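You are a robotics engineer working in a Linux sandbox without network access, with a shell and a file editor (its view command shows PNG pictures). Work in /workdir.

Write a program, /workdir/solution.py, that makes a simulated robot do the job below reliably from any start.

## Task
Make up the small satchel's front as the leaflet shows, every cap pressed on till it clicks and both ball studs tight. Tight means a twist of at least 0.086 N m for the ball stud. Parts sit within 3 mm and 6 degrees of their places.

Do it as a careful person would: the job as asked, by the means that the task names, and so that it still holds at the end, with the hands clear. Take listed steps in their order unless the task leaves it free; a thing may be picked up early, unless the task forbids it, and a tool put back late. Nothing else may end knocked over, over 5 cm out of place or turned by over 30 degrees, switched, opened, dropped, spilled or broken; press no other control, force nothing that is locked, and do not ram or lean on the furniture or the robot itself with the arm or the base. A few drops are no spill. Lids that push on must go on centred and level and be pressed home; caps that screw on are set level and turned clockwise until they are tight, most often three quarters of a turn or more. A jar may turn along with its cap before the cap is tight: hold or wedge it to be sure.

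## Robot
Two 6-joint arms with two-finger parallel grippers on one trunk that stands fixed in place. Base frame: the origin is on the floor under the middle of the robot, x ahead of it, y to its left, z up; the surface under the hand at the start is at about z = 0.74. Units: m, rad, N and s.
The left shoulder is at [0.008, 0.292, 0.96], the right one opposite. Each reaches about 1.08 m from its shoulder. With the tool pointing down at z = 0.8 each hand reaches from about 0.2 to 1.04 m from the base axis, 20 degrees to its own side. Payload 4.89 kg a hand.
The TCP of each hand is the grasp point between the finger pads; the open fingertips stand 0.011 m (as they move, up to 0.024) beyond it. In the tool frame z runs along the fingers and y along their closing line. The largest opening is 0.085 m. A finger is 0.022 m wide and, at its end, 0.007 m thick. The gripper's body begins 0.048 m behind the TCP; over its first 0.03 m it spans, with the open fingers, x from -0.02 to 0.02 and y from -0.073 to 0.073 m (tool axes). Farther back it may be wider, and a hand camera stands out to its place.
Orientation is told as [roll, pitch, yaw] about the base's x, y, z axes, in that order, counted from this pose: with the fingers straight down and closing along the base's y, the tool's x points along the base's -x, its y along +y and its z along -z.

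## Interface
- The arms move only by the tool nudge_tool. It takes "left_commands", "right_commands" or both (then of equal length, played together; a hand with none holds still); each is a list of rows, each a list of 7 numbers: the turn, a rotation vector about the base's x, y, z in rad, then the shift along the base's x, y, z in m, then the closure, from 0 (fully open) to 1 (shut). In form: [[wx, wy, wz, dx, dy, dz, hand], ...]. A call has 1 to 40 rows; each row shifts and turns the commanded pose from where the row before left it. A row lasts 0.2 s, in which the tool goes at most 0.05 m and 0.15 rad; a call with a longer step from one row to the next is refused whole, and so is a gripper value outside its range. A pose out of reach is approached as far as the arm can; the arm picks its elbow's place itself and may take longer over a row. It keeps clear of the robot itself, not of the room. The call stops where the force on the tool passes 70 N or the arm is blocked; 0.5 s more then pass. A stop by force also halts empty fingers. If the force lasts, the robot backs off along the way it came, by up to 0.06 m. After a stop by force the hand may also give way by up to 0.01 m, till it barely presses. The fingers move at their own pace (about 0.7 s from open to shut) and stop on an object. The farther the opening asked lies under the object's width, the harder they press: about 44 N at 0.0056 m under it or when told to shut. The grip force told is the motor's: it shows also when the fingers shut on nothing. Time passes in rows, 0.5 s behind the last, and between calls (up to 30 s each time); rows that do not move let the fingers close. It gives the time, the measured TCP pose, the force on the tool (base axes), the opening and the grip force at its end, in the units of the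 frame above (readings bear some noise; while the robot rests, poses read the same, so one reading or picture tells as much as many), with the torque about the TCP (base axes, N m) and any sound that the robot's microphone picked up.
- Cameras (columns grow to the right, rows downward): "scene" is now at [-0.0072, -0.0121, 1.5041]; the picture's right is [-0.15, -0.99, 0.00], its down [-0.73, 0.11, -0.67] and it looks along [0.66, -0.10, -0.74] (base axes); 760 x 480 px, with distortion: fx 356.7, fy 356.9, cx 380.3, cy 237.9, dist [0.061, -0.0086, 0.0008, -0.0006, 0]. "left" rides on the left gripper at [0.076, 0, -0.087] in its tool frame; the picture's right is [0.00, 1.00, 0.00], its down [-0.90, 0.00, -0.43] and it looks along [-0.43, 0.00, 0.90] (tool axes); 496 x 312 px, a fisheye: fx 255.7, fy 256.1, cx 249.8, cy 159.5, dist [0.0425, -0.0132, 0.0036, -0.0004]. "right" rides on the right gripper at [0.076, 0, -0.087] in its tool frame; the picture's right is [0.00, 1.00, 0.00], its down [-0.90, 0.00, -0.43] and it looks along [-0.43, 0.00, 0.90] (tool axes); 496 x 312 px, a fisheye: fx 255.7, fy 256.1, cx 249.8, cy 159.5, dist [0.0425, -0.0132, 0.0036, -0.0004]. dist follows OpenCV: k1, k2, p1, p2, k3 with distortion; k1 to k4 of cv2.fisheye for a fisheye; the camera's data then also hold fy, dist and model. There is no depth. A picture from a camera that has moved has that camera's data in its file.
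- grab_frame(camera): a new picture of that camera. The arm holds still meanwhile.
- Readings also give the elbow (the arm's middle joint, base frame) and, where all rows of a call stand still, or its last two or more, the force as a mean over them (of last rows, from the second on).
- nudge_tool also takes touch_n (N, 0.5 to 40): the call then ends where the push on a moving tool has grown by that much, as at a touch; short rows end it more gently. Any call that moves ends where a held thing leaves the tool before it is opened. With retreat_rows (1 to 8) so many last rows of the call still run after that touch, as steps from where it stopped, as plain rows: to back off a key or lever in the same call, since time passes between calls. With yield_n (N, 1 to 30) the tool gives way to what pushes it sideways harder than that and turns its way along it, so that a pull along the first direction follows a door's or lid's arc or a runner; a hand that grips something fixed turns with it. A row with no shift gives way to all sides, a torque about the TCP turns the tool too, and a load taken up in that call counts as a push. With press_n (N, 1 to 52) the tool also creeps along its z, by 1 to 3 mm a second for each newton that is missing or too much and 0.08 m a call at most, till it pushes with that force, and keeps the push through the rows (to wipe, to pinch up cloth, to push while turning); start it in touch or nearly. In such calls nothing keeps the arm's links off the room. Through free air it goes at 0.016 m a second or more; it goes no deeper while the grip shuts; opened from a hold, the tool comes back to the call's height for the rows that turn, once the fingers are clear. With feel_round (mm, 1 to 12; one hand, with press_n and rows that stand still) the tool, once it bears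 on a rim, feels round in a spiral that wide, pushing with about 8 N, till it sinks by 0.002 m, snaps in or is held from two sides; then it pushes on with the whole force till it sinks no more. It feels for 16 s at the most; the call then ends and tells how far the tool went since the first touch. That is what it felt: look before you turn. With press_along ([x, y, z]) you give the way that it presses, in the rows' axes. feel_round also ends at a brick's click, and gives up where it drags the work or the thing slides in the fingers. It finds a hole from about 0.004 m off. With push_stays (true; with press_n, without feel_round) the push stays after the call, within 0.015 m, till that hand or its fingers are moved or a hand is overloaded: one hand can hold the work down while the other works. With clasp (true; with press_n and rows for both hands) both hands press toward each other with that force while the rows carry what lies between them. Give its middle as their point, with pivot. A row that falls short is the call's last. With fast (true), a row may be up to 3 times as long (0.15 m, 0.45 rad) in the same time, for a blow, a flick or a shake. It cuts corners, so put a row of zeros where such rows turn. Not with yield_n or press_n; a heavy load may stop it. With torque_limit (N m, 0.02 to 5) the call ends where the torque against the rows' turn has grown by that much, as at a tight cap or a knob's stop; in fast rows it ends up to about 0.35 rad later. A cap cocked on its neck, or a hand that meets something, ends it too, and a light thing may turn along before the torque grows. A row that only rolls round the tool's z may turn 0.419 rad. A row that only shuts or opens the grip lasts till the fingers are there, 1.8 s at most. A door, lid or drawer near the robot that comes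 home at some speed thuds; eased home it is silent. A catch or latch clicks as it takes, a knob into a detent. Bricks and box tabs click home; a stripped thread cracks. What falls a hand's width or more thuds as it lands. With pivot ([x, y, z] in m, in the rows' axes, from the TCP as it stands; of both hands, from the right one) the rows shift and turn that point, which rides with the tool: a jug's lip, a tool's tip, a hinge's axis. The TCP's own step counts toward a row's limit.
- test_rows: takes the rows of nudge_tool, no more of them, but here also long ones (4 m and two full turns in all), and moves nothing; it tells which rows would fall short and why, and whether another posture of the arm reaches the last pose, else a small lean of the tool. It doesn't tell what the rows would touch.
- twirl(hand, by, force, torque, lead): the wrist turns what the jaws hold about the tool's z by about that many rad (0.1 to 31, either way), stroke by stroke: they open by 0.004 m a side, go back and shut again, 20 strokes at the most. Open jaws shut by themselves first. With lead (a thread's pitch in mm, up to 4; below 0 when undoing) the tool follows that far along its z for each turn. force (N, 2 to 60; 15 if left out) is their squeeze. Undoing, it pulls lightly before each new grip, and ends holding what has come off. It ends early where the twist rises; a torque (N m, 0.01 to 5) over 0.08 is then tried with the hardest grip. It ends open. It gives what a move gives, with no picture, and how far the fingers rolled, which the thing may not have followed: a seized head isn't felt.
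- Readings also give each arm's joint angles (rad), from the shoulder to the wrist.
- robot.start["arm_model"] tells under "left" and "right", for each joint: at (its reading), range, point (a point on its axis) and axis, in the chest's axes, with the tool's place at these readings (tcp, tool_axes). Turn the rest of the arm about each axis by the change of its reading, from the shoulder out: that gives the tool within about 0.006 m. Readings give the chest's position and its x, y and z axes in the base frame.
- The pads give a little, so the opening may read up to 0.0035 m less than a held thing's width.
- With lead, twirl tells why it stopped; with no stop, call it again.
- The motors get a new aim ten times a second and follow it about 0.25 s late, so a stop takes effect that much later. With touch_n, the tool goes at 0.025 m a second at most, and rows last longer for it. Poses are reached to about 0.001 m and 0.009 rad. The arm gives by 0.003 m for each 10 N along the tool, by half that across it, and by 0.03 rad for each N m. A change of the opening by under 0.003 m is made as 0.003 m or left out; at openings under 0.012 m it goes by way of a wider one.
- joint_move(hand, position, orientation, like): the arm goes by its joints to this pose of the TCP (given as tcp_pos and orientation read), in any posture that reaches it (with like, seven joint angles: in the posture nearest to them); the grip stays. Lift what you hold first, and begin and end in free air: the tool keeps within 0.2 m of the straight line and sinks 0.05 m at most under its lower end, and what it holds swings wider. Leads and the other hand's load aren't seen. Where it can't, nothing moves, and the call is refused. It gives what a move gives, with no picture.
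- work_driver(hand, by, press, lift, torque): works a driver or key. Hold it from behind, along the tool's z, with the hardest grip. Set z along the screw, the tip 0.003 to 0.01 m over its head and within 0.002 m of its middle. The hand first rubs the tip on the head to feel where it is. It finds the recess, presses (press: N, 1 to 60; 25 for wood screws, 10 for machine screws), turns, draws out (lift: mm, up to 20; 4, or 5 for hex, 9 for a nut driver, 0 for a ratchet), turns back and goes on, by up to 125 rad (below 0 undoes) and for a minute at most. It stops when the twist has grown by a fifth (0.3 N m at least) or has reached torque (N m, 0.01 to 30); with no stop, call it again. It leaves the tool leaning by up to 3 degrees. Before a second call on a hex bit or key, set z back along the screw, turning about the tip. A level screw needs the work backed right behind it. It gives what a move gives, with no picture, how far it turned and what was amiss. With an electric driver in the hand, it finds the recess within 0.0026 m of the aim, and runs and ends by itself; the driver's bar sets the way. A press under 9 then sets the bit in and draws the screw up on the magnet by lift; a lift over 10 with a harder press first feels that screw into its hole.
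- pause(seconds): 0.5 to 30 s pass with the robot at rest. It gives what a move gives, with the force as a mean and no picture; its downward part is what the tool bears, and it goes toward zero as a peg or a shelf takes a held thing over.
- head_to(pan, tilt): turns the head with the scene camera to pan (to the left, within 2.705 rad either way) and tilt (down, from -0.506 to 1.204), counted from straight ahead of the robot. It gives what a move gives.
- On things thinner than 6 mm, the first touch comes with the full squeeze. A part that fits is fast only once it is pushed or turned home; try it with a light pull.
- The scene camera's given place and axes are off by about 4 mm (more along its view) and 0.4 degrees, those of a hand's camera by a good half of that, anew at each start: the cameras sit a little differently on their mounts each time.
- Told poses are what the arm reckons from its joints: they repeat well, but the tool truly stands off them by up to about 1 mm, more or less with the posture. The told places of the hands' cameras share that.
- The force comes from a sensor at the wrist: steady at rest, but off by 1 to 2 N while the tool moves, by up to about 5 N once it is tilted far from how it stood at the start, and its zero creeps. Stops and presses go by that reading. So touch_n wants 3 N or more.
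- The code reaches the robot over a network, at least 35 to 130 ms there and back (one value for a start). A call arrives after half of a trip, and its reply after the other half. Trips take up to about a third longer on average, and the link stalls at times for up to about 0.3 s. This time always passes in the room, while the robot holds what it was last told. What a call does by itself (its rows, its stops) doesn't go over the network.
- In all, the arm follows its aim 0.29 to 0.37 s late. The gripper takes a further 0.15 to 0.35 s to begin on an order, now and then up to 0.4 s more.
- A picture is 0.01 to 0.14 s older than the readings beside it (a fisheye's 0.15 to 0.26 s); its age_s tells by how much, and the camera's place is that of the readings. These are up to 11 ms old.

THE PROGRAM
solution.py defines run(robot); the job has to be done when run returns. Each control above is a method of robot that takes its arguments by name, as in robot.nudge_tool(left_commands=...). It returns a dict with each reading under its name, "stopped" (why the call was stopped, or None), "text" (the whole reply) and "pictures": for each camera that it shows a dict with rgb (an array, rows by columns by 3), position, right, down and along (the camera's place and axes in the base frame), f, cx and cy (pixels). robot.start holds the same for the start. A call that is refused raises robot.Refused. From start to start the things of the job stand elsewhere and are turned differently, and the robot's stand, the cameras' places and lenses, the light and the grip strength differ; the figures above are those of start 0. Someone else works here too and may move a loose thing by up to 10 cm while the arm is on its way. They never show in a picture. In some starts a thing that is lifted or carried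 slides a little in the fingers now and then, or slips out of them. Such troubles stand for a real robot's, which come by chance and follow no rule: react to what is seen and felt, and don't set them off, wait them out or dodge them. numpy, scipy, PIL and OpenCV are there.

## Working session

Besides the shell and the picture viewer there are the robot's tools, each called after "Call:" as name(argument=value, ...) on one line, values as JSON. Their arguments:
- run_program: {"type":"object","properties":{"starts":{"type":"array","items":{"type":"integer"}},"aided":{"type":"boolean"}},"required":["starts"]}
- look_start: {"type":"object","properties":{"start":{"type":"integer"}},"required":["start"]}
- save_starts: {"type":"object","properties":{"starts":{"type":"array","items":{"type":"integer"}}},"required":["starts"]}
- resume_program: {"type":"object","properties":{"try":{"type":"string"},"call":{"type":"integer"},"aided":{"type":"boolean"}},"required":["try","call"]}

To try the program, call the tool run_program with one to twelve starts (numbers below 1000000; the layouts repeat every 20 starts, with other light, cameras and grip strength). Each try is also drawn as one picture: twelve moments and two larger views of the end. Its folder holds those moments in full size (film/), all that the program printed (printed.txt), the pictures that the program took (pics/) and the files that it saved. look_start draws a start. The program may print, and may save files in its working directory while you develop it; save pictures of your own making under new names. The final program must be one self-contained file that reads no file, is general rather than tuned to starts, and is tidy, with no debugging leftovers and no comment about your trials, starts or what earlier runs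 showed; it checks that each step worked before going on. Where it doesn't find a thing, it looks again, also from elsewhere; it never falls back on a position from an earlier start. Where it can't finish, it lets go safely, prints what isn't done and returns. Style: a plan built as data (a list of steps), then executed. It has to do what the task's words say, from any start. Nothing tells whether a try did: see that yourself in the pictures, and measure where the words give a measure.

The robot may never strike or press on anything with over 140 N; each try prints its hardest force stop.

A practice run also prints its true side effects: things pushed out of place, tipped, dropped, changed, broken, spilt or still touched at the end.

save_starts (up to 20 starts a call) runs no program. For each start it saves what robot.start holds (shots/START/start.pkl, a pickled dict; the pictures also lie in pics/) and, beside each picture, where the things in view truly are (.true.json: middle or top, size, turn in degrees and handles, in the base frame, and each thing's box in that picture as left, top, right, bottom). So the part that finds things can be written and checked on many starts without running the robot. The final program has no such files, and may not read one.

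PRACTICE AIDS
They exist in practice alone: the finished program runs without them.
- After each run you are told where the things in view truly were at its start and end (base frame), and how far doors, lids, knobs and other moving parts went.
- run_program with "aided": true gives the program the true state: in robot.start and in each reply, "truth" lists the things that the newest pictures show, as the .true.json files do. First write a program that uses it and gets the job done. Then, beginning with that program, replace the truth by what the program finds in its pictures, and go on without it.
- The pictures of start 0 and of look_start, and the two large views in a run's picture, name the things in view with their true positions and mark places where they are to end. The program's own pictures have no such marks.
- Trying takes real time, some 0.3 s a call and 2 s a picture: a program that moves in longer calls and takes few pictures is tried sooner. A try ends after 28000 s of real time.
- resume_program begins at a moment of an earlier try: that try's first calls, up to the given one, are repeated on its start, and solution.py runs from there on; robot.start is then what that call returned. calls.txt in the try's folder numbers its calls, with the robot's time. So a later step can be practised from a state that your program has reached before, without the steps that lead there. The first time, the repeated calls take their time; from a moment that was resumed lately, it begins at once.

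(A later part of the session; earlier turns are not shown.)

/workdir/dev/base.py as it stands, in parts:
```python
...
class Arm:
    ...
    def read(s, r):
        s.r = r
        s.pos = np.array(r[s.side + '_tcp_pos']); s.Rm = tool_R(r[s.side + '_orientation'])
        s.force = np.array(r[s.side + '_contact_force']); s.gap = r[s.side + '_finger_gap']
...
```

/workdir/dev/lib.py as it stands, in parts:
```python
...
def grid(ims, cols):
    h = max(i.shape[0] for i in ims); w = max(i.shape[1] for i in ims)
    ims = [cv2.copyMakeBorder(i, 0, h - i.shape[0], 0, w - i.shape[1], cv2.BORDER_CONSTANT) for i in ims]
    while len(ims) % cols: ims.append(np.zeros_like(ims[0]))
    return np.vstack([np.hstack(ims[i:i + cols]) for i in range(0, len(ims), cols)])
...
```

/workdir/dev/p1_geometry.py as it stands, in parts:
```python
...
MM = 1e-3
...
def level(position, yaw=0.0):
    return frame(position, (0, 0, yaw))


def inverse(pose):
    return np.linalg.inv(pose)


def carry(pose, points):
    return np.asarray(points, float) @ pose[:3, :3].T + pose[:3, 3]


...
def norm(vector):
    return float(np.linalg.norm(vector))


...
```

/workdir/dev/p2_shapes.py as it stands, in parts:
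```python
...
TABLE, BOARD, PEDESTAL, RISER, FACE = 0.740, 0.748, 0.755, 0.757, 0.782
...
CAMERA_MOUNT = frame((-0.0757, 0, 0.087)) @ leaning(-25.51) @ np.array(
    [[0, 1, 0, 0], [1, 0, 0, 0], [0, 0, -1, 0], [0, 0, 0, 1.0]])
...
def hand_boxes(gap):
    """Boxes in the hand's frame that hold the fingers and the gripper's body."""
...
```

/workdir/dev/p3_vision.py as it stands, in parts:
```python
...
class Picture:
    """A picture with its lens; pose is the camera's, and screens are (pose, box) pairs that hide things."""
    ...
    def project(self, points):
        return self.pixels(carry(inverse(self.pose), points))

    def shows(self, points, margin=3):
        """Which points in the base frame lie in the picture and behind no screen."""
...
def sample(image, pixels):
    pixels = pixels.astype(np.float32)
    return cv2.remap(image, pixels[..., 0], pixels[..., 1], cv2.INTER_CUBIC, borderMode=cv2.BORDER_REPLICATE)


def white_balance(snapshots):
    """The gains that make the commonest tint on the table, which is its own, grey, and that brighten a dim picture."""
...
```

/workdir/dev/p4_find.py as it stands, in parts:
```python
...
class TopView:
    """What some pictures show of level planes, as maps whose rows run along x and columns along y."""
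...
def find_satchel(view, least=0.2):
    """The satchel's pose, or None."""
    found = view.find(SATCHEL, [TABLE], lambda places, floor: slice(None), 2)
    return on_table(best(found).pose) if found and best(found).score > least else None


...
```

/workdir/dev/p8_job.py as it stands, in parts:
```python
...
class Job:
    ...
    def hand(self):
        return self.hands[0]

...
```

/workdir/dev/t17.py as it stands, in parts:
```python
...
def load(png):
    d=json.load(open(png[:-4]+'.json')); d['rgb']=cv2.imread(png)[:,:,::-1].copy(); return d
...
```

Call:
run_program(starts=[82,83,84,85,86,87,88,89,90,91,92,93])

```text
start 82: the program ran to its end; ended at 1394 s after 565 calls; force stops 0; side effects: none; picture: runs/033_start82/film.png
truly, at the start (base frame, m): small satchel middle [0.667, -0.069, 0.77], turned 0.0 degrees; pocket panel middle [0.577, 0.181, 0.759], turned -79.0 degrees; flap panel middle [0.666, 0.198, 0.759], turned -79.0 degrees; cat badge middle [0.766, 0.218, 0.759], turned -79.0 degrees; closing strap middle [0.63, -0.241, 0.759], turned -89.0 degrees; ring tab middle [0.753, 0.295, 0.759], turned -79.0 degrees; silver concho middle [0.674, -0.338, 0.757], turned -89.0 degrees; closing strap middle [0.63, -0.29, 0.759], turned -89.0 degrees; ring tab middle [0.784, 0.142, 0.759], turned -79.0 degrees; silver concho middle [0.675, -0.383, 0.757], turned -89.0 degrees; ball stud middle [0.719, -0.337, 0.768], turned -89.0 degrees; ball stud middle [0.781, -0.398, 0.748], turned -16.0 degrees; rivet cap middle [0.539, -0.339, 0.758], turned -89.0 degrees; rivet cap middle [0.54, -0.384, 0.758], turned -89.0 degrees; rivet cap middle [0.54, -0.429, 0.758], turned -89.0 degrees; rivet cap middle [0.584, -0.339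, 0.758], turned -89.0 degrees
truly, at the end (base frame, m): small satchel middle [0.666, -0.07, 0.77], turned 0.0 degrees; pocket panel middle [0.666, -0.128, 0.784], turned -1.0 degrees; flap panel middle [0.667, -0.046, 0.784], turned -1.0 degrees; cat badge middle [0.667, -0.043, 0.788], turned -1.0 degrees; closing strap middle [0.612, -0.089, 0.788], turned -1.0 degrees; ring tab middle [0.576, -0.026, 0.788], turned 0.0 degrees; closing strap middle [0.72, -0.09, 0.788], turned 0.0 degrees; ring tab middle [0.755, -0.028, 0.788], turned 0.0 degrees; silver concho middle [0.611, -0.131, 0.792], turned -134.0 degrees; ball stud middle [0.611, -0.131, 0.807], turned -103.0 degrees; ball stud middle [0.719, -0.132, 0.807], turned -98.0 degrees; rivet cap middle [0.612, -0.039, 0.794], turned -90.0 degrees; rivet cap middle [0.755, -0.04, 0.794], turned -90.0 degrees; rivet cap middle [0.754, -0.132, 0.79], turned -90.0 degrees; rivet cap middle [0.576, -0.131, 0.79], turned -90.0 degrees; rivet cap middle [0.577, -0.039, 0.794], turned -67.0 degrees
a part slipped from the right hand; trying again
the fingers did not get round the ball stud; trying again
a part slipped from the right hand; trying again

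start 83: the program ran to its end; ended at 1207 s after 487 calls; force stops 0; side effects: none; picture: runs/033_start83/film.png
truly, at the start (base frame, m): small satchel middle [0.681, -0.038, 0.77], turned -88.0 degrees; pocket panel middle [0.528, 0.26, 0.759], turned -102.0 degrees; flap panel middle [0.616, 0.241, 0.759], turned -102.0 degrees; cat badge middle [0.716, 0.22, 0.759], turned -102.0 degrees; closing strap middle [0.62, -0.253, 0.759], turned -115.0 degrees; ring tab middle [0.734, 0.296, 0.759], turned -102.0 degrees; silver concho middle [0.619, -0.359, 0.757], turned -115.0 degrees; closing strap middle [0.599, -0.297, 0.759], turned -115.0 degrees; ring tab middle [0.702, 0.143, 0.759], turned -102.0 degrees; silver concho middle [0.6, -0.4, 0.757], turned -115.0 degrees; ball stud middle [0.659, -0.378, 0.768], turned -115.0 degrees; ball stud middle [0.641, -0.419, 0.768], turned -115.0 degrees; rivet cap middle [0.496, -0.303, 0.758], turned -115.0 degrees; rivet cap middle [0.477, -0.343, 0.758], turned -115.0 degrees; rivet cap middle [0.458, -0.384, 0.758], turned -115.0 degrees; rivet cap middle [0.537, -0.321, 0.758], turned -115.0 degrees
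truly, at the end (base frame, m): small satchel middle [0.679, -0.039, 0.77], turned -88.0 degrees; pocket panel middle [0.623, -0.041, 0.784], turned -88.0 degrees; flap panel middle [0.703, -0.039, 0.784], turned -88.0 degrees; cat badge middle [0.706, -0.039, 0.788], turned -88.0 degrees; closing strap middle [0.662, -0.093, 0.788], turned -88.0 degrees; ring tab middle [0.725, -0.127, 0.788], turned -88.0 degrees; silver concho middle [0.616, 0.012, 0.792], turned -127.0 degrees; closing strap middle [0.658, 0.014, 0.788], turned -88.0 degrees; ring tab middle [0.719, 0.05, 0.788], turned -88.0 degrees; silver concho middle [0.62, -0.095, 0.792], turned -144.0 degrees; ball stud middle [0.616, 0.012, 0.807], turned -113.0 degrees; ball stud middle [0.62, -0.096, 0.807], turned -80.0 degrees; rivet cap middle [0.615, 0.047, 0.79], turned -112.0 degrees; rivet cap middle [0.622, -0.131, 0.79], turned -111.0 degrees; rivet cap middle [0.712, -0.092, 0.794], turned -111.0 degrees; eye cap middle [0.711, -0.023, 0.794], turned -112.0 degrees
the rivet cap is not in the fingers as it was; trying again
a part slipped from the right hand; trying again

start 84: the program ran to its end; ended at 1155 s after 495 calls; force stops 0; side effects: none; picture: runs/033_start84/film.png
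truly, at the start (base frame, m): small satchel middle [0.633, -0.148, 0.77], turned -95.0 degrees; pocket panel middle [0.618, 0.133, 0.759], turned -95.0 degrees; flap panel middle [0.708, 0.125, 0.759], turned -95.0 degrees; cat badge middle [0.81, 0.116, 0.759], turned -95.0 degrees; closing strap middle [0.672, -0.337, 0.759], turned -104.0 degrees; ring tab middle [0.819, 0.194, 0.759], turned -95.0 degrees; silver concho middle [0.69, -0.442, 0.757], turned -104.0 degrees; closing strap middle [0.66, -0.385, 0.759], turned -104.0 degrees; ring tab middle [0.805, 0.038, 0.759], turned -95.0 degrees; silver concho middle [0.68, -0.486, 0.757], turned -104.0 degrees; ball stud middle [0.734, -0.453, 0.768], turned -104.0 degrees; ball stud middle [0.723, -0.496, 0.768], turned -104.0 degrees; rivet cap middle [0.559, -0.409, 0.758], turned -104.0 degrees; rivet cap middle [0.549, -0.453, 0.758], turned -104.0 degrees; rivet cap middle [0.538, -0.497, 0.758], turned -104.0 degrees; rivet cap middle [0.603, -0.42, 0.758], turned -104.0 degrees
truly, at the end (base frame, m): small satchel middle [0.634, -0.148, 0.77], turned -95.0 degrees; pocket panel middle [0.578, -0.143, 0.784], turned -95.0 degrees; flap panel middle [0.659, -0.15, 0.784], turned -94.0 degrees; cat badge middle [0.662, -0.151, 0.788], turned -94.0 degrees; closing strap middle [0.62, -0.092, 0.788], turned -95.0 degrees; ring tab middle [0.67, -0.241, 0.788], turned -94.0 degrees; silver concho middle [0.569, -0.196, 0.792], turned -118.0 degrees; closing strap middle [0.612, -0.2, 0.788], turned -94.0 degrees; ring tab middle [0.684, -0.063, 0.788], turned -95.0 degrees; silver concho middle [0.578, -0.089, 0.792], turned -138.0 degrees; ball stud middle [0.569, -0.197, 0.807], turned -125.0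 degrees; ball stud middle [0.578, -0.089, 0.807], turned -122.0 degrees; rivet cap middle [0.669, -0.097, 0.794], turned -112.0 degrees; rivet cap middle [0.581, -0.054, 0.79], turned -112.0 degrees; rivet cap middle [0.672, -0.062, 0.794], turned -110.0 degrees; rivet cap middle [0.661, -0.204, 0.794], turned -109.0 degrees
a part slipped from the right hand; trying again

start 85: the program ran to its end; ended at 1566 s after 527 calls; force stops 0; side effects: none; picture: runs/033_start85/film.png
truly, at the start (base frame, m): small satchel middle [0.638, -0.036, 0.77], turned -92.0 degrees; pocket panel middle [0.593, 0.237, 0.759], turned -84.0 degrees; flap panel middle [0.682, 0.247, 0.759], turned -84.0 degrees; cat badge middle [0.784, 0.258, 0.759], turned -84.0 degrees; closing strap middle [0.691, -0.261, 0.759], turned -79.0 degrees; ring tab middle [0.778, 0.336, 0.759], turned -84.0 degrees; silver concho middle [0.752, -0.347, 0.757], turned -79.0 degrees; closing strap middle [0.7, -0.309, 0.759], turned -79.0 degrees; ring tab middle [0.795, 0.18, 0.759], turned -84.0 degrees; silver concho middle [0.761, -0.392, 0.757], turned -79.0 degrees; ball stud middle [0.795, -0.354, 0.756], turned -69.0 degrees; ball stud middle [0.805, -0.383, 0.768], turned -79.0 degrees; rivet cap middle [0.62, -0.374, 0.758], turned -79.0 degrees; rivet cap middle [0.629, -0.418, 0.758], turned -79.0 degrees; rivet cap middle [0.638, -0.462, 0.758], turned -79.0 degrees; rivet cap middle [0.664, -0.365, 0.758], turned -79.0 degrees
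truly, at the end (base frame, m): small satchel middle [0.638, -0.038, 0.77], turned -92.0 degrees; pocket panel middle [0.582, -0.035, 0.784], turned -92.0 degrees; flap panel middle [0.662, -0.038, 0.784], turned -92.0 degrees; cat badge middle [0.665, -0.038, 0.788], turned -92.0 degrees; closing strap middle [0.621, 0.018, 0.788], turned -93.0 degrees; ring tab middle [0.677, -0.127, 0.788], turned -90.0 degrees; silver concho middle [0.579, 0.018, 0.792], turned -52.0 degrees; closing strap middle [0.617, -0.09, 0.788], turned -93.0 degrees; ring tab middle [0.685, 0.05, 0.788], turned -92.0 degrees; silver concho middle [0.575, -0.09, 0.792], turned -116.0 degrees; ball stud middle [0.575, -0.089, 0.807], turned 68.0 degrees; ball stud middle [0.579, 0.019, 0.807], turned -53.0 degrees; rivet cap middle [0.573, -0.124, 0.791], turned -76.0 degrees; rivet cap middle [0.667, -0.093, 0.794], turned -143.0 degrees; rivet cap middle [0.665, -0.128, 0.794], turned 23.0 degrees; rivet cap middle [0.581, 0.054, 0.79], turned -72.0 degrees
the silver concho is not in the fingers as it was; trying again

start 86: the program ran to its end; ended at 1105 s after 454 calls; force stops 0; side effects: none; picture: runs/033_start86/film.png
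truly, at the start (base frame, m): small satchel middle [0.635, -0.145, 0.77], turned -99.0 degrees; pocket panel middle [0.561, 0.174, 0.759], turned -106.0 degrees; flap panel middle [0.647, 0.149, 0.759], turned -106.0 degrees; cat badge middle [0.746, 0.122, 0.759], turned -106.0 degrees; closing strap middle [0.543, -0.365, 0.759], turned -66.0 degrees; ring tab middle [0.769, 0.196, 0.759], turned -106.0 degrees; silver concho middle [0.622, -0.437, 0.757], turned -66.0 degrees; closing strap middle [0.563, -0.41, 0.759], turned -66.0 degrees; ring tab middle [0.727, 0.046, 0.759], turned -106.0 degrees; silver concho middle [0.64, -0.478, 0.757], turned -66.0 degrees; ball stud middle [0.663, -0.418, 0.768], turned -66.0 degrees; ball stud middle [0.7, -0.466, 0.756], turned -156.0 degrees; rivet cap middle [0.498, -0.491, 0.758], turned -66.0 degrees; rivet cap middle [0.517, -0.532, 0.758], turned -66.0 degrees; rivet cap middle [0.535, -0.573, 0.758], turned -66.0 degrees; rivet cap middle [0.54, -0.473, 0.758], turned -66.0 degrees
truly, at the end (base frame, m): small satchel middle [0.635, -0.146, 0.77], turned -99.0 degrees; pocket panel middle [0.579, -0.136, 0.784], turned -99.0 degrees; flap panel middle [0.66, -0.149, 0.784], turned -99.0 degrees; cat badge middle [0.663, -0.151, 0.788], turned -99.0 degrees; closing strap middle [0.627, -0.09, 0.788], turned -99.0 degrees; ring tab middle [0.663, -0.24, 0.788], turned -98.0 degrees; silver concho middle [0.584, -0.083, 0.792], turned -3.0 degrees; closing strap middle [0.608, -0.195, 0.788], turned -99.0 degrees; ring tab middle [0.692, -0.065, 0.788], turned -99.0 degrees; silver concho middle [0.566, -0.189, 0.792], turned -17.0 degrees; ball stud middle [0.584, -0.082, 0.807], turned -89.0 degrees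; ball stud middle [0.566, -0.189, 0.807], turned -140.0 degrees; rivet cap middle [0.674, -0.097, 0.794], turned -61.0 degrees; rivet cap middle [0.657, -0.204, 0.794], turned -18.0 degrees; rivet cap middle [0.561, -0.224, 0.79], turned -75.0 degrees; rivet cap middle [0.589, -0.048, 0.79], turned -75.0 degrees

start 87: the program ran to its end; ended at 1241 s after 500 calls; force stops 0; side effects: none; picture: runs/033_start87/film.png
truly, at the start (base frame, m): small satchel middle [0.72, -0.034, 0.77], turned -90.0 degrees; pocket panel middle [0.549, 0.247, 0.759], turned -99.0 degrees; flap panel middle [0.638, 0.232, 0.759], turned -99.0 degrees; cat badge middle [0.739, 0.216, 0.759], turned -99.0 degrees; closing strap middle [0.714, -0.258, 0.759], turned -92.0 degrees; ring tab middle [0.754, 0.292, 0.759], turned -99.0 degrees; silver concho middle [0.755, -0.356, 0.757], turned -92.0 degrees; closing strap middle [0.713, -0.307, 0.759], turned -92.0 degrees; ring tab middle [0.729, 0.138, 0.759], turned -99.0 degrees; silver concho middle [0.753, -0.401, 0.757], turned -92.0 degrees; ball stud middle [0.811, -0.347, 0.756], turned 83.0 degrees; ball stud middle [0.798, -0.402, 0.768], turned -92.0 degrees; rivet cap middle [0.62, -0.352, 0.758], turned -92.0 degrees; rivet cap middle [0.619, -0.397, 0.758], turned -92.0 degrees; rivet cap middle [0.617, -0.442, 0.758], turned -92.0 degrees; rivet cap middle [0.665, -0.353, 0.758], turned -92.0 degrees
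truly, at the end (base frame, m): small satchel middle [0.721, -0.037, 0.77], turned -91.0 degrees; pocket panel middle [0.664, -0.037, 0.784], turned -91.0 degrees; flap panel middle [0.745, -0.038, 0.784], turned -91.0 degrees; cat badge middle [0.748, -0.038, 0.788], turned -91.0 degrees; closing strap middle [0.704, 0.017, 0.788], turned -91.0 degrees; ring tab middle [0.762, -0.126, 0.788], turned -91.0 degrees; silver concho middle [0.661, 0.017, 0.792], turned -137.0 degrees; closing strap middle [0.702, -0.091, 0.788], turned -91.0 degrees; ring tab middle [0.765, 0.051, 0.788], turned -91.0 degrees; silver concho middle [0.66, -0.09, 0.792], turned -68.0 degrees; ball stud middle [0.659, -0.09, 0.807], turned 138.0 degrees; ball stud middle [0.661, 0.018, 0.807], turned -155.0 degrees; rivet cap middle [0.661, 0.053, 0.79], turned -92.0 degrees; rivet cap middle [0.753, 0.017, 0.794], turned -31.0 degrees; rivet cap middle [0.751, -0.126, 0.794], turned -32.0 degrees; rivet cap middle [0.659, -0.125, 0.79], turned -92.0 degrees

start 88: the program ran to its end; ended at 1249 s after 536 calls; force stops 0; side effects: none; picture: runs/033_start88/film.png
truly, at the start (base frame, m): small satchel middle [0.596, -0.062, 0.77], turned -90.0 degrees; pocket panel middle [0.475, 0.202, 0.759], turned -74.0 degrees; flap panel middle [0.562, 0.228, 0.759], turned -74.0 degrees; cat badge middle [0.66, 0.256, 0.759], turned -74.0 degrees; closing strap middle [0.645, -0.243, 0.759], turned -96.0 degrees; ring tab middle [0.64, 0.332, 0.759], turned -74.0 degrees; silver concho middle [0.678, -0.344, 0.757], turned -96.0 degrees; closing strap middle [0.64, -0.292, 0.759], turned -96.0 degrees; ring tab middle [0.684, 0.182, 0.759], turned -74.0 degrees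; silver concho middle [0.673, -0.389, 0.757], turned -96.0 degrees; ball stud middle [0.723, -0.349, 0.768], turned -96.0 degrees; ball stud middle [0.718, -0.394, 0.768], turned -96.0 degrees; rivet cap middle [0.544, -0.33, 0.758], turned -96.0 degrees; rivet cap middle [0.539, -0.375, 0.758], turned -96.0 degrees; rivet cap middle [0.534, -0.42, 0.758], turned -96.0 degrees; rivet cap middle [0.588, -0.335, 0.758], turned -96.0 degrees
truly, at the end (base frame, m): small satchel middle [0.594, -0.061, 0.77], turned -90.0 degrees; pocket panel middle [0.538, -0.061, 0.784], turned -90.0 degrees; flap panel middle [0.619, -0.062, 0.784], turned -90.0 degrees; cat badge middle [0.622, -0.062, 0.788], turned -90.0 degrees; closing strap middle [0.576, -0.008, 0.788], turned -90.0 degrees; ring tab middle [0.636, -0.15, 0.788], turned -90.0 degrees; silver concho middle [0.533, -0.008, 0.792], turned -51.0 degrees; closing strap middle [0.575, -0.115, 0.788], turned -90.0 degrees; ring tab middle [0.637, 0.028, 0.788], turned -90.0 degrees; silver concho middle [0.533, -0.115, 0.792], turned -22.0 degrees; ball stud middle [0.533, -0.008, 0.807], turned -116.0 degrees; ball stud middle [0.533, -0.116, 0.807], turned -80.0 degrees; rivet cap middle [0.625, -0.007, 0.794], turned 67.0 degrees; rivet cap middle [0.532, 0.027, 0.79], turned -97.0 degrees; rivet cap middle [0.624, 0.028, 0.794], turned -46.0 degrees; rivet cap middle [0.625, -0.115, 0.794], turned -97.0 degrees
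a part slipped from the right hand; trying again
a part slipped from the right hand; trying again

start 89: the program ran to its end; ended at 1348 s after 495 calls; force stops 0; side effects: none; picture: runs/033_start89/film.png
truly, at the start (base frame, m): small satchel middle [0.673, -0.038, 0.77], turned -93.0 degrees; pocket panel middle [0.557, 0.26, 0.759], turned -97.0 degrees; flap panel middle [0.646, 0.248, 0.759], turned -97.0 degrees; cat badge middle [0.747, 0.236, 0.759], turned -97.0 degrees; closing strap middle [0.743, -0.254, 0.759], turned -90.0 degrees; ring tab middle [0.76, 0.313, 0.759], turned -97.0 degrees; silver concho middle [0.786, -0.351, 0.757], turned -90.0 degrees; closing strap middle [0.743, -0.303, 0.759], turned -90.0 degrees; ring tab middle [0.74, 0.158, 0.759], turned -97.0 degrees; silver concho middle [0.786, -0.396, 0.757], turned -90.0 degrees; ball stud middle [0.815, -0.335, 0.756], turned 117.0 degrees; ball stud middle [0.831, -0.397, 0.768], turned -90.0 degrees; rivet cap middle [0.651, -0.35, 0.758], turned -90.0 degrees; rivet cap middle [0.651, -0.395, 0.758], turned -90.0 degrees; rivet cap middle [0.65, -0.44, 0.758], turned -90.0 degrees; rivet cap middle [0.696, -0.351, 0.758], turned -90.0 degrees
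truly, at the end (base frame, m): small satchel middle [0.677, -0.038, 0.77], turned -93.0 degrees; pocket panel middle [0.621, -0.034, 0.784], turned -93.0 degrees; flap panel middle [0.701, -0.039, 0.784], turned -93.0 degrees; cat badge middle [0.705, -0.039, 0.788], turned -93.0 degrees; closing strap middle [0.662, 0.017, 0.788], turned -93.0 degrees; ring tab middle [0.715, -0.128, 0.788], turned -91.0 degrees; silver concho middle [0.62, 0.019, 0.792], turned -79.0 degrees; closing strap middle [0.657, -0.09, 0.788], turned -93.0 degrees; ring tab middle [0.725, 0.048, 0.788], turned -94.0 degrees; silver concho middle [0.614, -0.088, 0.792], turned -56.0 degrees; ball stud middle [0.614, -0.088, 0.807], turned 12.0 degrees; ball stud middle [0.619, 0.019, 0.807], turned -156.0 degrees; rivet cap middle [0.612, -0.123, 0.79], turned -94.0 degrees; rivet cap middle [0.711, 0.015, 0.794], turned -93.0 degrees; rivet cap middle [0.713, 0.05, 0.794], turned -48.0 degrees; rivet cap middle [0.706, -0.093, 0.794], turned -93.0 degrees
the ball stud is not where it was; trying again

start 90: the program ran to its end; ended at 1119 s after 456 calls; force stops 0; side effects: none; picture: runs/033_start90/film.png
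truly, at the start (base frame, m): small satchel middle [0.653, -0.038, 0.77], turned -91.0 degrees; pocket panel middle [0.558, 0.238, 0.759], turned -83.0 degrees; flap panel middle [0.648, 0.248, 0.759], turned -83.0 degrees; cat badge middle [0.749, 0.26, 0.759], turned -83.0 degrees; closing strap middle [0.717, -0.22, 0.759], turned -103.0 degrees; ring tab middle [0.743, 0.338, 0.759], turned -83.0 degrees; silver concho middle [0.737, -0.324, 0.757], turned -103.0 degrees; closing strap middle [0.706, -0.268, 0.759], turned -103.0 degrees; ring tab middle [0.761, 0.183, 0.759], turned -83.0 degrees; silver concho middle [0.727, -0.368, 0.757], turned -103.0 degrees; ball stud middle [0.781, -0.334, 0.768], turned -103.0 degrees; ball stud middle [0.771, -0.378, 0.768], turned -103.0 degrees; rivet cap middle [0.606, -0.294, 0.758], turned -103.0 degrees; rivet cap middle [0.596, -0.337, 0.758], turned -103.0 degrees; rivet cap middle [0.585, -0.381, 0.758], turned -103.0 degrees; rivet cap middle [0.65, -0.304, 0.758], turned -103.0 degrees
truly, at the end (base frame, m): small satchel middle [0.653, -0.039, 0.77], turned -91.0 degrees; pocket panel middle [0.596, -0.038, 0.784], turned -91.0 degrees; flap panel middle [0.678, -0.039, 0.784], turned -91.0 degrees; cat badge middle [0.681, -0.04, 0.788], turned -91.0 degrees; closing strap middle [0.636, 0.015, 0.788], turned -91.0 degrees; ring tab middle [0.695, -0.129, 0.788], turned -90.0 degrees; silver concho middle [0.593, 0.016, 0.792], turned -126.0 degrees; closing strap middle [0.635, -0.094, 0.788], turned -90.0 degrees; ring tab middle [0.698, 0.049, 0.788], turned -90.0 degrees; silver concho middle [0.592, -0.092, 0.792], turned -47.0 degrees; ball stud middle [0.591, -0.092, 0.807], turned -124.0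 degrees; ball stud middle [0.593, 0.016, 0.807], turned -121.0 degrees; rivet cap middle [0.685, 0.014, 0.794], turned -105.0 degrees; rivet cap middle [0.593, 0.051, 0.79], turned -106.0 degrees; rivet cap middle [0.685, 0.049, 0.794], turned -107.0 degrees; rivet cap middle [0.683, -0.094, 0.794], turned -106.0 degrees

start 91: the program ran to its end; ended at 1285 s after 520 calls; force stops 0; side effects: none; picture: runs/033_start91/film.png
truly, at the start (base frame, m): small satchel middle [0.743, -0.048, 0.77], turned -96.0 degrees; pocket panel middle [0.651, 0.221, 0.759], turned -88.0 degrees; flap panel middle [0.741, 0.225, 0.759], turned -88.0 degrees; cat badge middle [0.844, 0.229, 0.759], turned -88.0 degrees; closing strap middle [0.692, -0.269, 0.759], turned -70.0 degrees; ring tab middle [0.843, 0.307, 0.759], turned -88.0 degrees; silver concho middle [0.765, -0.345, 0.757], turned -70.0 degrees; closing strap middle [0.708, -0.315, 0.759], turned -70.0 degrees; ring tab middle [0.849, 0.151, 0.759], turned -88.0 degrees; silver concho middle [0.78, -0.388, 0.757], turned -70.0 degrees; ball stud middle [0.824, -0.337, 0.756], turned -171.0 degrees; ball stud middle [0.841, -0.368, 0.756], turned 65.0 degrees; rivet cap middle [0.638, -0.391, 0.758], turned -70.0 degrees; rivet cap middle [0.653, -0.433, 0.758], turned -70.0 degrees; rivet cap middle [0.668, -0.475, 0.758], turned -70.0 degrees; rivet cap middle [0.681, -0.376, 0.758], turned -70.0 degrees
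truly, at the end (base frame, m): small satchel middle [0.743, -0.048, 0.77], turned -96.0 degrees; pocket panel middle [0.687, -0.041, 0.784], turned -97.0 degrees; flap panel middle [0.768, -0.051, 0.784], turned -96.0 degrees; cat badge middle [0.77, -0.051, 0.788], turned -96.0 degrees; closing strap middle [0.719, -0.099, 0.788], turned -96.0 degrees; ring tab middle [0.795, 0.035, 0.788], turned -96.0 degrees; silver concho middle [0.689, 0.012, 0.792], turned 14.0 degrees; closing strap middle [0.732, 0.007, 0.788], turned -96.0 degrees; ring tab middle [0.776, -0.141, 0.788], turned -96.0 degrees; silver concho middle [0.676, -0.095, 0.792], turned -107.0 degrees; ball stud middle [0.676, -0.095, 0.807], turned 38.0 degrees; ball stud middle [0.688, 0.013, 0.807], turned 98.0 degrees; rivet cap middle [0.672, -0.13, 0.79], turned -47.0 degrees; rivet cap middle [0.768, -0.105, 0.794], turned -121.0 degrees; rivet cap middle [0.692, 0.047, 0.79], turned -75.0 degrees; rivet cap middle [0.78, 0.002, 0.794], turned -18.0 degrees

start 92: the program ran to its end; ended at 1294 s after 530 calls; force stops 0; side effects: none; picture: runs/033_start92/film.png
truly, at the start (base frame, m): small satchel middle [0.713, -0.054, 0.77], turned -88.0 degrees; pocket panel middle [0.633, 0.208, 0.759], turned -73.0 degrees; flap panel middle [0.719, 0.234, 0.759], turned -73.0 degrees; cat badge middle [0.817, 0.264, 0.759], turned -73.0 degrees; closing strap middle [0.796, -0.23, 0.759], turned -93.0 degrees; ring tab middle [0.797, 0.339, 0.759], turned -73.0 degrees; silver concho middle [0.834, -0.329, 0.757], turned -93.0 degrees; closing strap middle [0.794, -0.279, 0.759], turned -93.0 degrees; ring tab middle [0.842, 0.19, 0.759], turned -73.0 degrees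; silver concho middle [0.832, -0.374, 0.757], turned -93.0 degrees; ball stud middle [0.879, -0.331, 0.768], turned -93.0 degrees; ball stud middle [0.877, -0.376, 0.768], turned -93.0 degrees; rivet cap middle [0.699, -0.322, 0.758], turned -93.0 degrees; rivet cap middle [0.697, -0.366, 0.758], turned -93.0 degrees; rivet cap middle [0.694, -0.411, 0.758], turned -93.0 degrees; rivet cap middle [0.744, -0.324, 0.758], turned -93.0 degrees
truly, at the end (base frame, m): small satchel middle [0.711, -0.054, 0.77], turned -88.0 degrees; pocket panel middle [0.654, -0.056, 0.784], turned -89.0 degrees; flap panel middle [0.736, -0.053, 0.784], turned -88.0 degrees; cat badge middle [0.739, -0.053, 0.788], turned -89.0 degrees; closing strap middle [0.691, -0.001, 0.788], turned -88.0 degrees; ring tab middle [0.758, -0.141, 0.788], turned -88.0 degrees; silver concho middle [0.652, -0.11, 0.792], turned -91.0 degrees; closing strap middle [0.695, -0.108, 0.788], turned -88.0 degrees; ring tab middle [0.752, 0.036, 0.788], turned -87.0 degrees; silver concho middle [0.649, -0.003, 0.792], turned -78.0 degrees; ball stud middle [0.648, -0.002, 0.807], turned -109.0 degrees; ball stud middle [0.652, -0.11, 0.807], turned -115.0 degrees; rivet cap middle [0.74, 0.001, 0.794], turned -92.0 degrees; rivet cap middle [0.647, 0.033, 0.79], turned -99.0 degrees; rivet cap middle [0.739, 0.036, 0.794], turned -32.0 degrees; rivet cap middle [0.653, -0.145, 0.79], turned -95.0 degrees
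the eye cap is not in the fingers as it was; trying again
a part slipped from the right hand; trying again
the rivet cap is not seen on its seat; trying again

start 93: the program ran to its end; ended at 1418 s after 612 calls; force stops 0; side effects: none; picture: runs/033_start93/film.png
truly, at the start (base frame, m): small satchel middle [0.76, -0.036, 0.77], turned 1.0 degrees; pocket panel middle [0.715, 0.213, 0.759], turned -86.0 degrees; flap panel middle [0.805, 0.22, 0.759], turned -86.0 degrees; cat badge middle [0.907, 0.228, 0.759], turned -86.0 degrees; closing strap middle [0.734, -0.244, 0.759], turned -60.0 degrees; ring tab middle [0.903, 0.306, 0.759], turned -86.0 degrees; silver concho middle [0.82, -0.305, 0.757], turned -60.0 degrees; closing strap middle [0.759, -0.286, 0.759], turned -60.0 degrees; ring tab middle [0.915, 0.151, 0.759], turned -86.0 degrees; silver concho middle [0.843, -0.344, 0.757], turned -60.0 degrees; ball stud middle [0.84, -0.272, 0.756], turned 118.0 degrees; ball stud middle [0.864, -0.326, 0.756], turned -155.0 degrees; rivet cap middle [0.704, -0.374, 0.758], turned -60.0 degrees; rivet cap middle [0.726, -0.412, 0.758], turned -60.0 degrees; rivet cap middle [0.749, -0.451, 0.758], turned -60.0 degrees; rivet cap middle [0.743, -0.351, 0.758], turned -60.0 degrees
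truly, at the end (base frame, m): small satchel middle [0.756, -0.038, 0.77], turned 1.0 degrees; pocket panel middle [0.758, -0.095, 0.784], turned 2.0 degrees; flap panel middle [0.756, -0.013, 0.784], turned 1.0 degrees; cat badge middle [0.756, -0.01, 0.788], turned 1.0 degrees; closing strap middle [0.702, -0.058, 0.788], turned 2.0 degrees; ring tab middle [0.666, 0.004, 0.788], turned 1.0 degrees; silver concho middle [0.811, -0.097, 0.792], turned -89.0 degrees; closing strap middle [0.81, -0.056, 0.788], turned 2.0 degrees; ring tab middle [0.843, 0.006, 0.788], turned 2.0 degrees; silver concho middle [0.704, -0.1, 0.792], turned -113.0 degrees; ball stud middle [0.703, -0.1, 0.807], turned 78.0 degrees; ball stud middle [0.811, -0.098, 0.807], turned 95.0 degrees; rivet cap middle [0.846, -0.097, 0.79], turned -61.0 degrees; rivet cap middle [0.809, -0.006, 0.794], turned 20.0 degrees; rivet cap middle [0.844, -0.005, 0.794], turned 30.0 degrees; rivet cap middle [0.668, -0.101, 0.79], turned -62.0 degrees
```

```bash
cd /workdir; ls runs/033_start85 runs/033_start85/film; head -c 1500 runs/033_start85/calls.txt; cat dev/ends.py; python3 dev/ends.py 033; cat dev/chk.sh
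```

```text
runs/033_start85:
calls.txt
film
film.png
pics
printed.txt
solution.py

runs/033_start85/film:
00_0s.png
01_46s.png
02_102s.png
03_151s.png
04_222s.png
05_306s.png
06_475s.png
07_659s.png
08_897s.png
09_1062s.png
10_1328s.png
11_1566s.png
1 3.5 s nudge_tool
2 4.9 s nudge_tool
3 5.0 s grab_frame
4 10.7 s nudge_tool
5 10.8 s grab_frame
6 13.3 s nudge_tool
7 13.4 s grab_frame
8 15.9 s nudge_tool
9 16.0 s grab_frame
10 21.1 s nudge_tool
11 21.2 s grab_frame
12 23.8 s nudge_tool
13 23.9 s grab_frame
14 26.4 s nudge_tool
15 26.5 s grab_frame
16 45.9 s nudge_tool
17 49.1 s nudge_tool
18 49.2 s grab_frame
19 51.7 s nudge_tool
20 51.8 s grab_frame
21 54.2 s nudge_tool
22 54.3 s grab_frame
23 61.3 s nudge_tool
24 61.4 s grab_frame
25 63.9 s nudge_tool
26 64.0 s grab_frame
27 66.5 s nudge_tool
28 66.5 s grab_frame
29 87.3 s nudge_tool
30 90.6 s nudge_tool
31 90.7 s grab_frame
32 92.0 s nudge_tool
33 94.4 s nudge_tool
34 96.9 s nudge_tool
35 98.5 s nudge_tool
36 101.9 s nudge_tool
37 103.1 s nudge_tool
38 103.2 s grab_frame
39 104.7 s nudge_tool
40 107.8 s nudge_tool
41 109.3 s nudge_tool
42 110.9 s nudge_tool
43 111.0 s grab_frame
44 114.5 s nudge_tool
45 115.9 s nudge_tool
46 116.0 s grab_frame
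47 117.3 s nudge_tool
48 119.5 s nudge_tool
49 121.3 s nudge_tool
50 122.9 s nudge_tool
51 126.1 s nudge_tool
52 127.3 s nudge_tool
53 127.4 s grab_frame
54 128.8 s nudge_tool
55 131.8 s nudge_tool
56 133.2 s nudge_tool
57 134.8 s nudge_tool
58 134.9 s grab_frame
59 141.5 s nudge_tool
60 144.5 s nudge_tool
61 144.6 s grab_frame
62 145.9 s nudge_tool
63 148.3 s nudge_tool
64 150.6 s nudge_tool
65 152.2 s nudge_tool
66 156.3 s nudge_tool
67 157.5 s nudge_tool
68 157.6 s grab_frame
69 159.3 s nudge_tool
70 161.6 s nudge_tool
71 163.exec(open('/workdir/dev/lib.py').read())
# rectified top views of the satchel from the last pictures of each try
ims=[]
for d in sorted(glob.glob('/workdir/runs/%s_start*'%sys.argv[1])):
    run=os.path.basename(d); S=shots(run); k=sorted(glob.glob(d+'/job*.pkl'))[-1]; sat=_load(k).room.satchel
    g=np.stack(np.meshgrid(np.arange(-125,125,.55),np.arange(115,-90,-.55)),-1)*MM; pts=carry(sat,np.dstack([g,np.full(g.shape[:2],0.008)]))
    ps=list(S.values())[-4:]; best_=np.zeros(g.shape[:2]); im=np.zeros((*g.shape[:2],3),np.float32)
    for p in ps:
        w=p.shows(pts)/np.linalg.norm(pts-p.pose[:3,3],axis=-1); m=w>best_; im[m]=sample(p.rgb,p.project(pts))[m]; best_=np.maximum(w,best_)
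    im=(np.clip(im[...,::-1],0,1)*255).astype(np.uint8).copy(); cv2.putText(im,run,(3,16),0,0.6,(0,255,255),2); ims.append(im)
cv2.imwrite('/tmp/a.png',grid(ims,4))
#!/bin/bash
for d in /workdir/runs/$1_start*; do
  echo "$(basename $d) snaps $(grep -c "heard.*snap" $d/log.txt) thuds $(grep -c "heard.*thud" $d/log.txt) crack $(grep -c "heard.*crack" $d/log.txt) troubles $(grep -c "trying again" $d/printed.txt) $(grep END $d/log.txt | sed 's/.*END//') | $(grep "> twirl" $d/log.txt | sed -e 's/.*twirl \[\] //' -e 's/.*at about \([0-9.]*\) N m.*/slip\1/' -e 's/^the twist.*/T/' -e 's/^ *{.*/-/' | tr '\n' ' ' | cut -c1-120)"
doneTraceback (most recent call last):
  File "/workdir/dev/ends.py", line 5, in <module>
    run=os.path.basename(d); S=shots(run); k=sorted(glob.glob(d+'/job*.pkl'))[-1]; sat=_load(k).room.satchel
                               ~~~~~^^^^^
  File "<string>", line 24, in shots
IndexError: list index out of range
```

View /tmp/a.png

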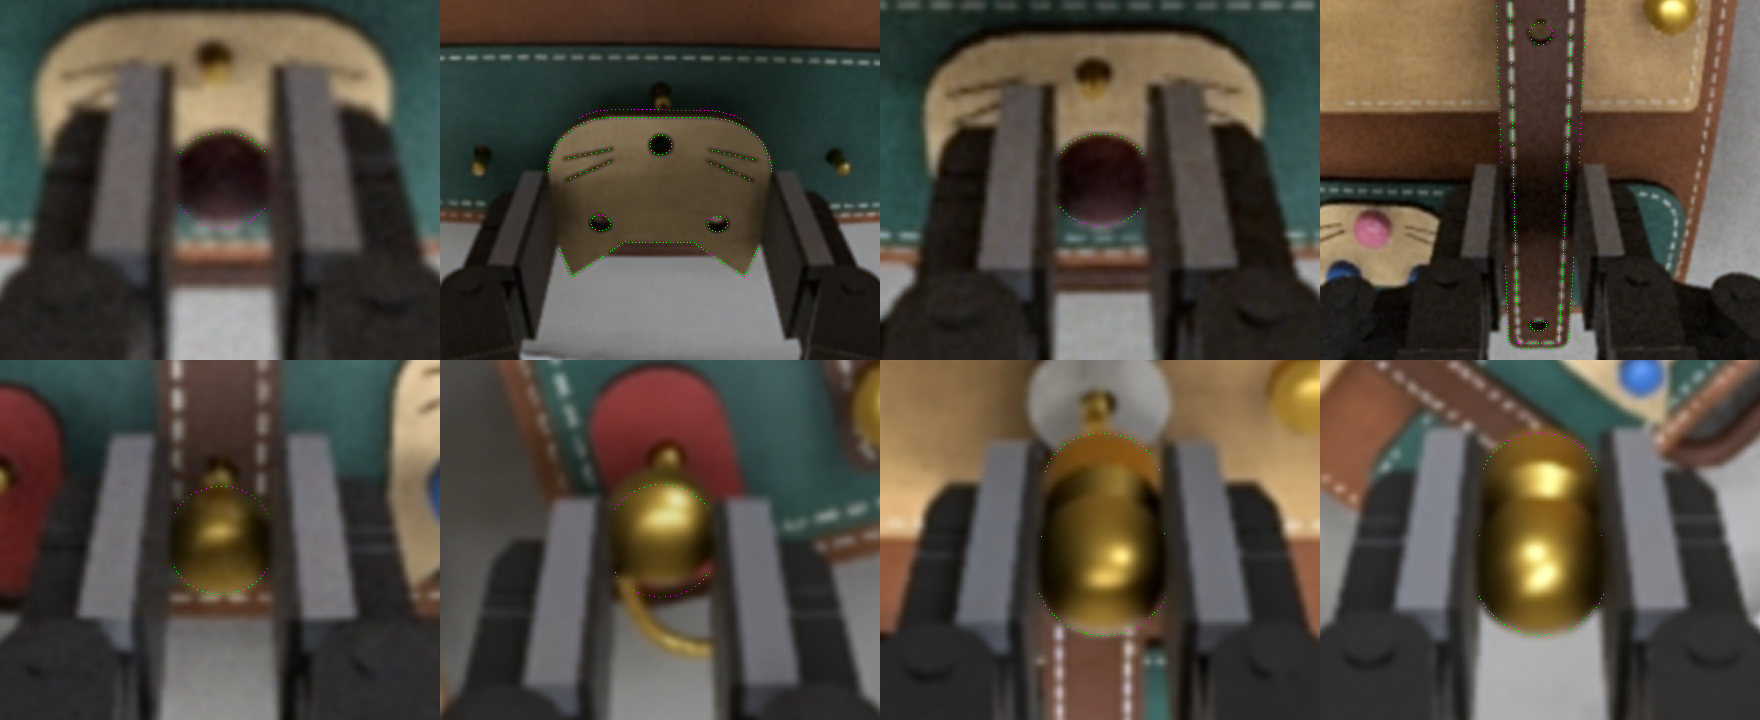

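```bash
cd /workdir; ls runs/033_start85/pics | tail -8; ls runs/033_start85/pics | wc -l; python3 -c "
from PIL import Image; print(Image.open('runs/033_start85/film.png').size, Image.open('runs/033_start85/film/11_1566s.png').size)"; cat runs/033_start85/pics/$(ls runs/033_start85/pics | grep json | tail -1) | head -c 900
```

```text
576_right.json
576_right.png
578_right.json
578_right.png
580_right.json
580_right.png
582_right.json
582_right.png
206
(1280, 1000) (640, 400)
{"position": [0.5782, -0.1266, 0.9677], "right": [0.0006, 1.0, 0.0034], "down": [0.9029, -0.002, 0.4298], "along": [0.4298, 0.0028, -0.9029], "f": 255.7, "cx": 249.8, "cy": 159.5, "fy": 256.1, "dist": [0.0425, -0.0132, 0.0036, -0.0004], "model": "fisheye", "age_s": 0.247}
```

View /workdir/runs/033_start85/film.png

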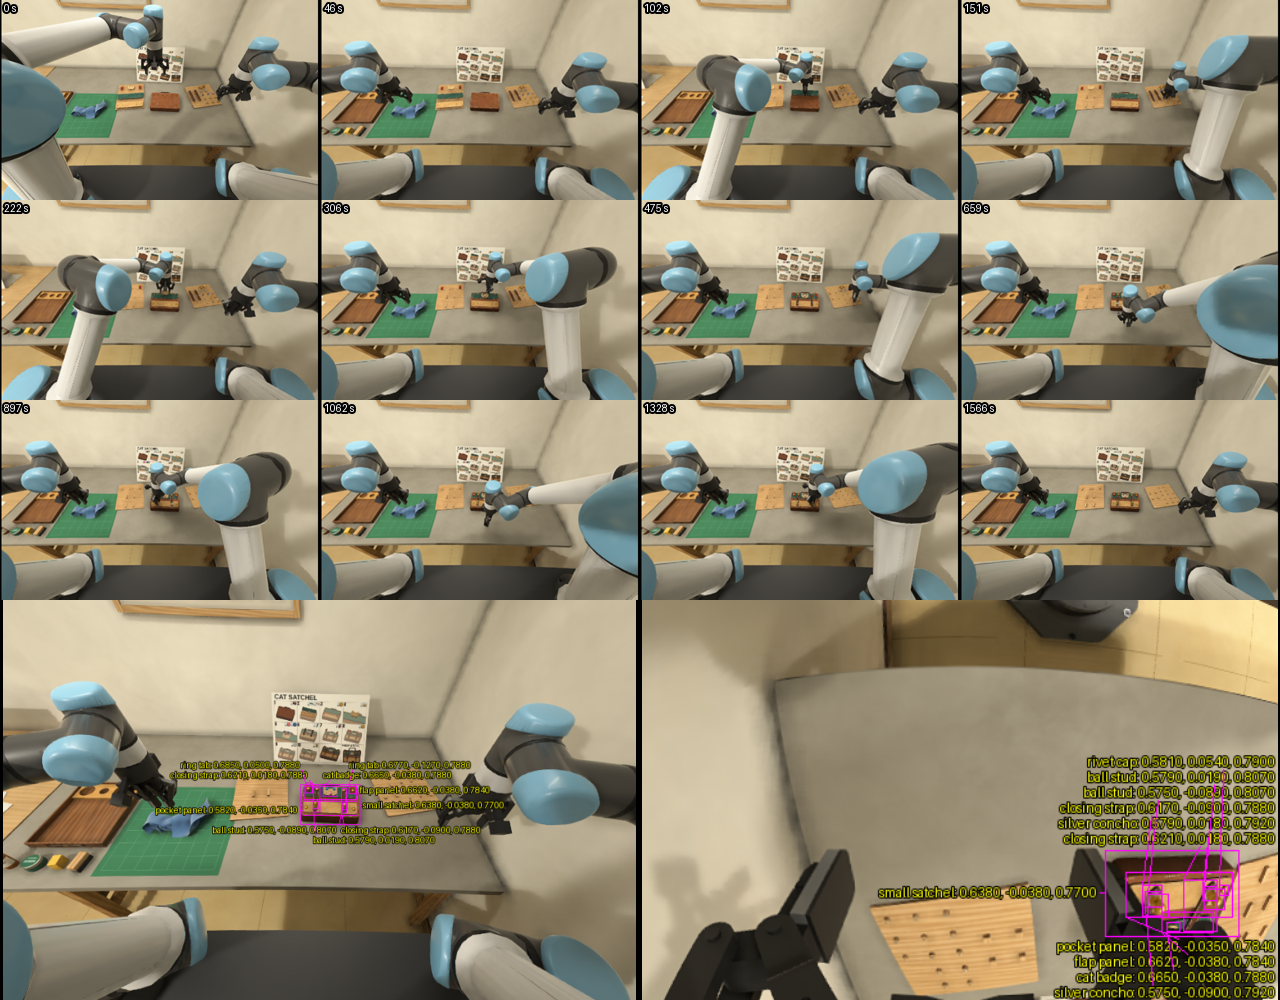

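```bash
cd /workdir; export OMP_NUM_THREADS=1 OPENBLAS_NUM_THREADS=1; sed -n 1,60p dev/p3_vision.py | head -70; cat > dev/ends2.py <<'E'
exec(open('/workdir/dev/lib.py').read())
# rectified top views of the satchel from the last pictures of each clean try
ims=[]
for d in sorted(glob.glob('/workdir/runs/%s_start*'%sys.argv[1])):
    fs=sorted([f for f in glob.glob(d+'/pics/*.json') if 'scene' not in f and 'true' not in f],key=lambda f:int(os.path.basename(f).split('_')[0]))[-4:]
    datas=[]
    for f in fs:
        c=json.load(open(f)); c['rgb']=cv2.imread(f[:-5]+'.png')[:,:,::-1].copy(); datas.append(c)
    g_=white_balance(datas); ps=[]
    for c in datas:
        p=Picture(c,g_); p.hand=p.pose@inverse(CAMERA_MOUNT); p.screens=[(p.hand,b) for b in hand_boxes(0.085)]; ps.append(p)
    centre=np.mean([p.hand[:3,3] for p in ps],0); centre[2]=FACE
    sat=level(centre)
    s=find_satchel(TopView(ps,centre,0.24),0.0)
    if s is not None: sat=s
    g=np.stack(np.meshgrid(np.arange(-135,135,.6),np.arange(115,-115,-.6)),-1)*MM; pts=carry(sat,np.dstack([g,np.full(g.shape[:2],0.008)]))
    best_=np.zeros(g.shape[:2]); im=np.zeros((*g.shape[:2],3),np.float32)
    for p in ps:
        w=p.shows(pts)/np.linalg.norm(pts-p.pose[:3,3],axis=-1); m=w>best_; im[m]=sample(p.rgb,p.project(pts))[m]; best_=np.maximum(w,best_)
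    im=(np.clip(im[...,::-1],0,1)*255).astype(np.uint8).copy(); cv2.putText(im,os.path.basename(d),(3,16),0,0.6,(0,255,255),2); ims.append(im)
cv2.imwrite('/tmp/b.png',grid(ims,4))
E
rm -f /tmp/b.png; python3 dev/ends2.py 033; ls -la /tmp/b.png
```

```text
# ---------------------------------------------------------------- pictures

def tint_of(rgb):
    logs = np.log(rgb + 0.03)
    return logs[..., ::2] - logs[..., 1:2]


def likeness(tints, colour):
    """From 0 to 1, how well each (least tint, greatest tint) meets a colour's ranges."""
    low, high = np.array(colour, np.float32).T
    return np.prod(np.clip(0.5 + np.minimum(tints[..., 2:] - low, high - tints[..., :2]) / 0.06, 0, 1), axis=-1)


class Picture:
    """A picture with its lens; pose is the camera's, and screens are (pose, box) pairs that hide things."""

    def __init__(self, data, gains=(1, 1, 1)):
        raw = cv2.GaussianBlur(data['rgb'].astype(np.float32) / 255, (0, 0), 0.6)
        gains = np.float32(gains)
        self.rgb = raw * gains
        self.lab = cv2.cvtColor(self.rgb / gains.max(), cv2.COLOR_RGB2Lab) * gains[1]
        # An overexposed channel is brighter than it reads, the more so under a cast of its colour.
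        burnt = np.clip((raw / np.maximum(raw.max((0, 1)), 0.85) - 0.93) / 0.05, 0, 1)
        self.glare = burnt[..., 1].copy()
        burnt *= np.maximum(0.15, 0.05 + np.log(gains[1] / gains))
        self.tint = np.dstack([tint_of(self.rgb) - burnt[..., 1:2], tint_of(self.rgb) + burnt[..., ::2]])
        self.focal, self.centre = np.array([data['f'], data['fy']]), np.array([data['cx'], data['cy']])
        self.bend, self.fisheye = np.array(data['dist'], float), data['model'] == 'fisheye'
        self.pose = frame(data['position'])
        axes = np.array([data['right'], data['down'], data['along']]).T
        self.pose[:3, :3] = Rotation.from_matrix(axes).as_matrix()
        self.screens = []

    def pixels(self, points):
        """Where points in the camera's frame fall in the picture."""
        x, y, z = np.moveaxis(points, -1, 0)
        k = self.bend
        if self.fisheye:
            radius = np.hypot(x, y) + 1e-12
            angle = np.arctan2(radius, z)
            scale = angle * np.polyval([*k[::-1], 1], np.minimum(angle, 1.4) ** 2) / radius
            u, v = x * scale, y * scale
        else:
            x, y = x / np.maximum(z, 1e-3), y / np.maximum(z, 1e-3)
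            square = x * x + y * y
            scale = np.polyval([k[4], k[1], k[0], 1], np.minimum(square, 3))
            u = x * scale + 2 * k[2] * x * y + k[3] * (square + 2 * x * x)
            v = y * scale + 2 * k[3] * x * y + k[2] * (square + 2 * y * y)
        return np.stack([u, v], -1) * self.focal + self.centre

    def told_in(self, pose):
        """The same picture with its camera and screens told in the frame of this pose."""
        other, back = copy(self), inverse(pose)
        other.pose, other.screens = back @ self.pose, [(back @ at, box) for at, box in self.screens]
        return other

    def project(self, points):
        return self.pixels(carry(inverse(self.pose), points))
-rw-r--r-- 1 agent agent 2712281 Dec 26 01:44 /tmp/b.png
```

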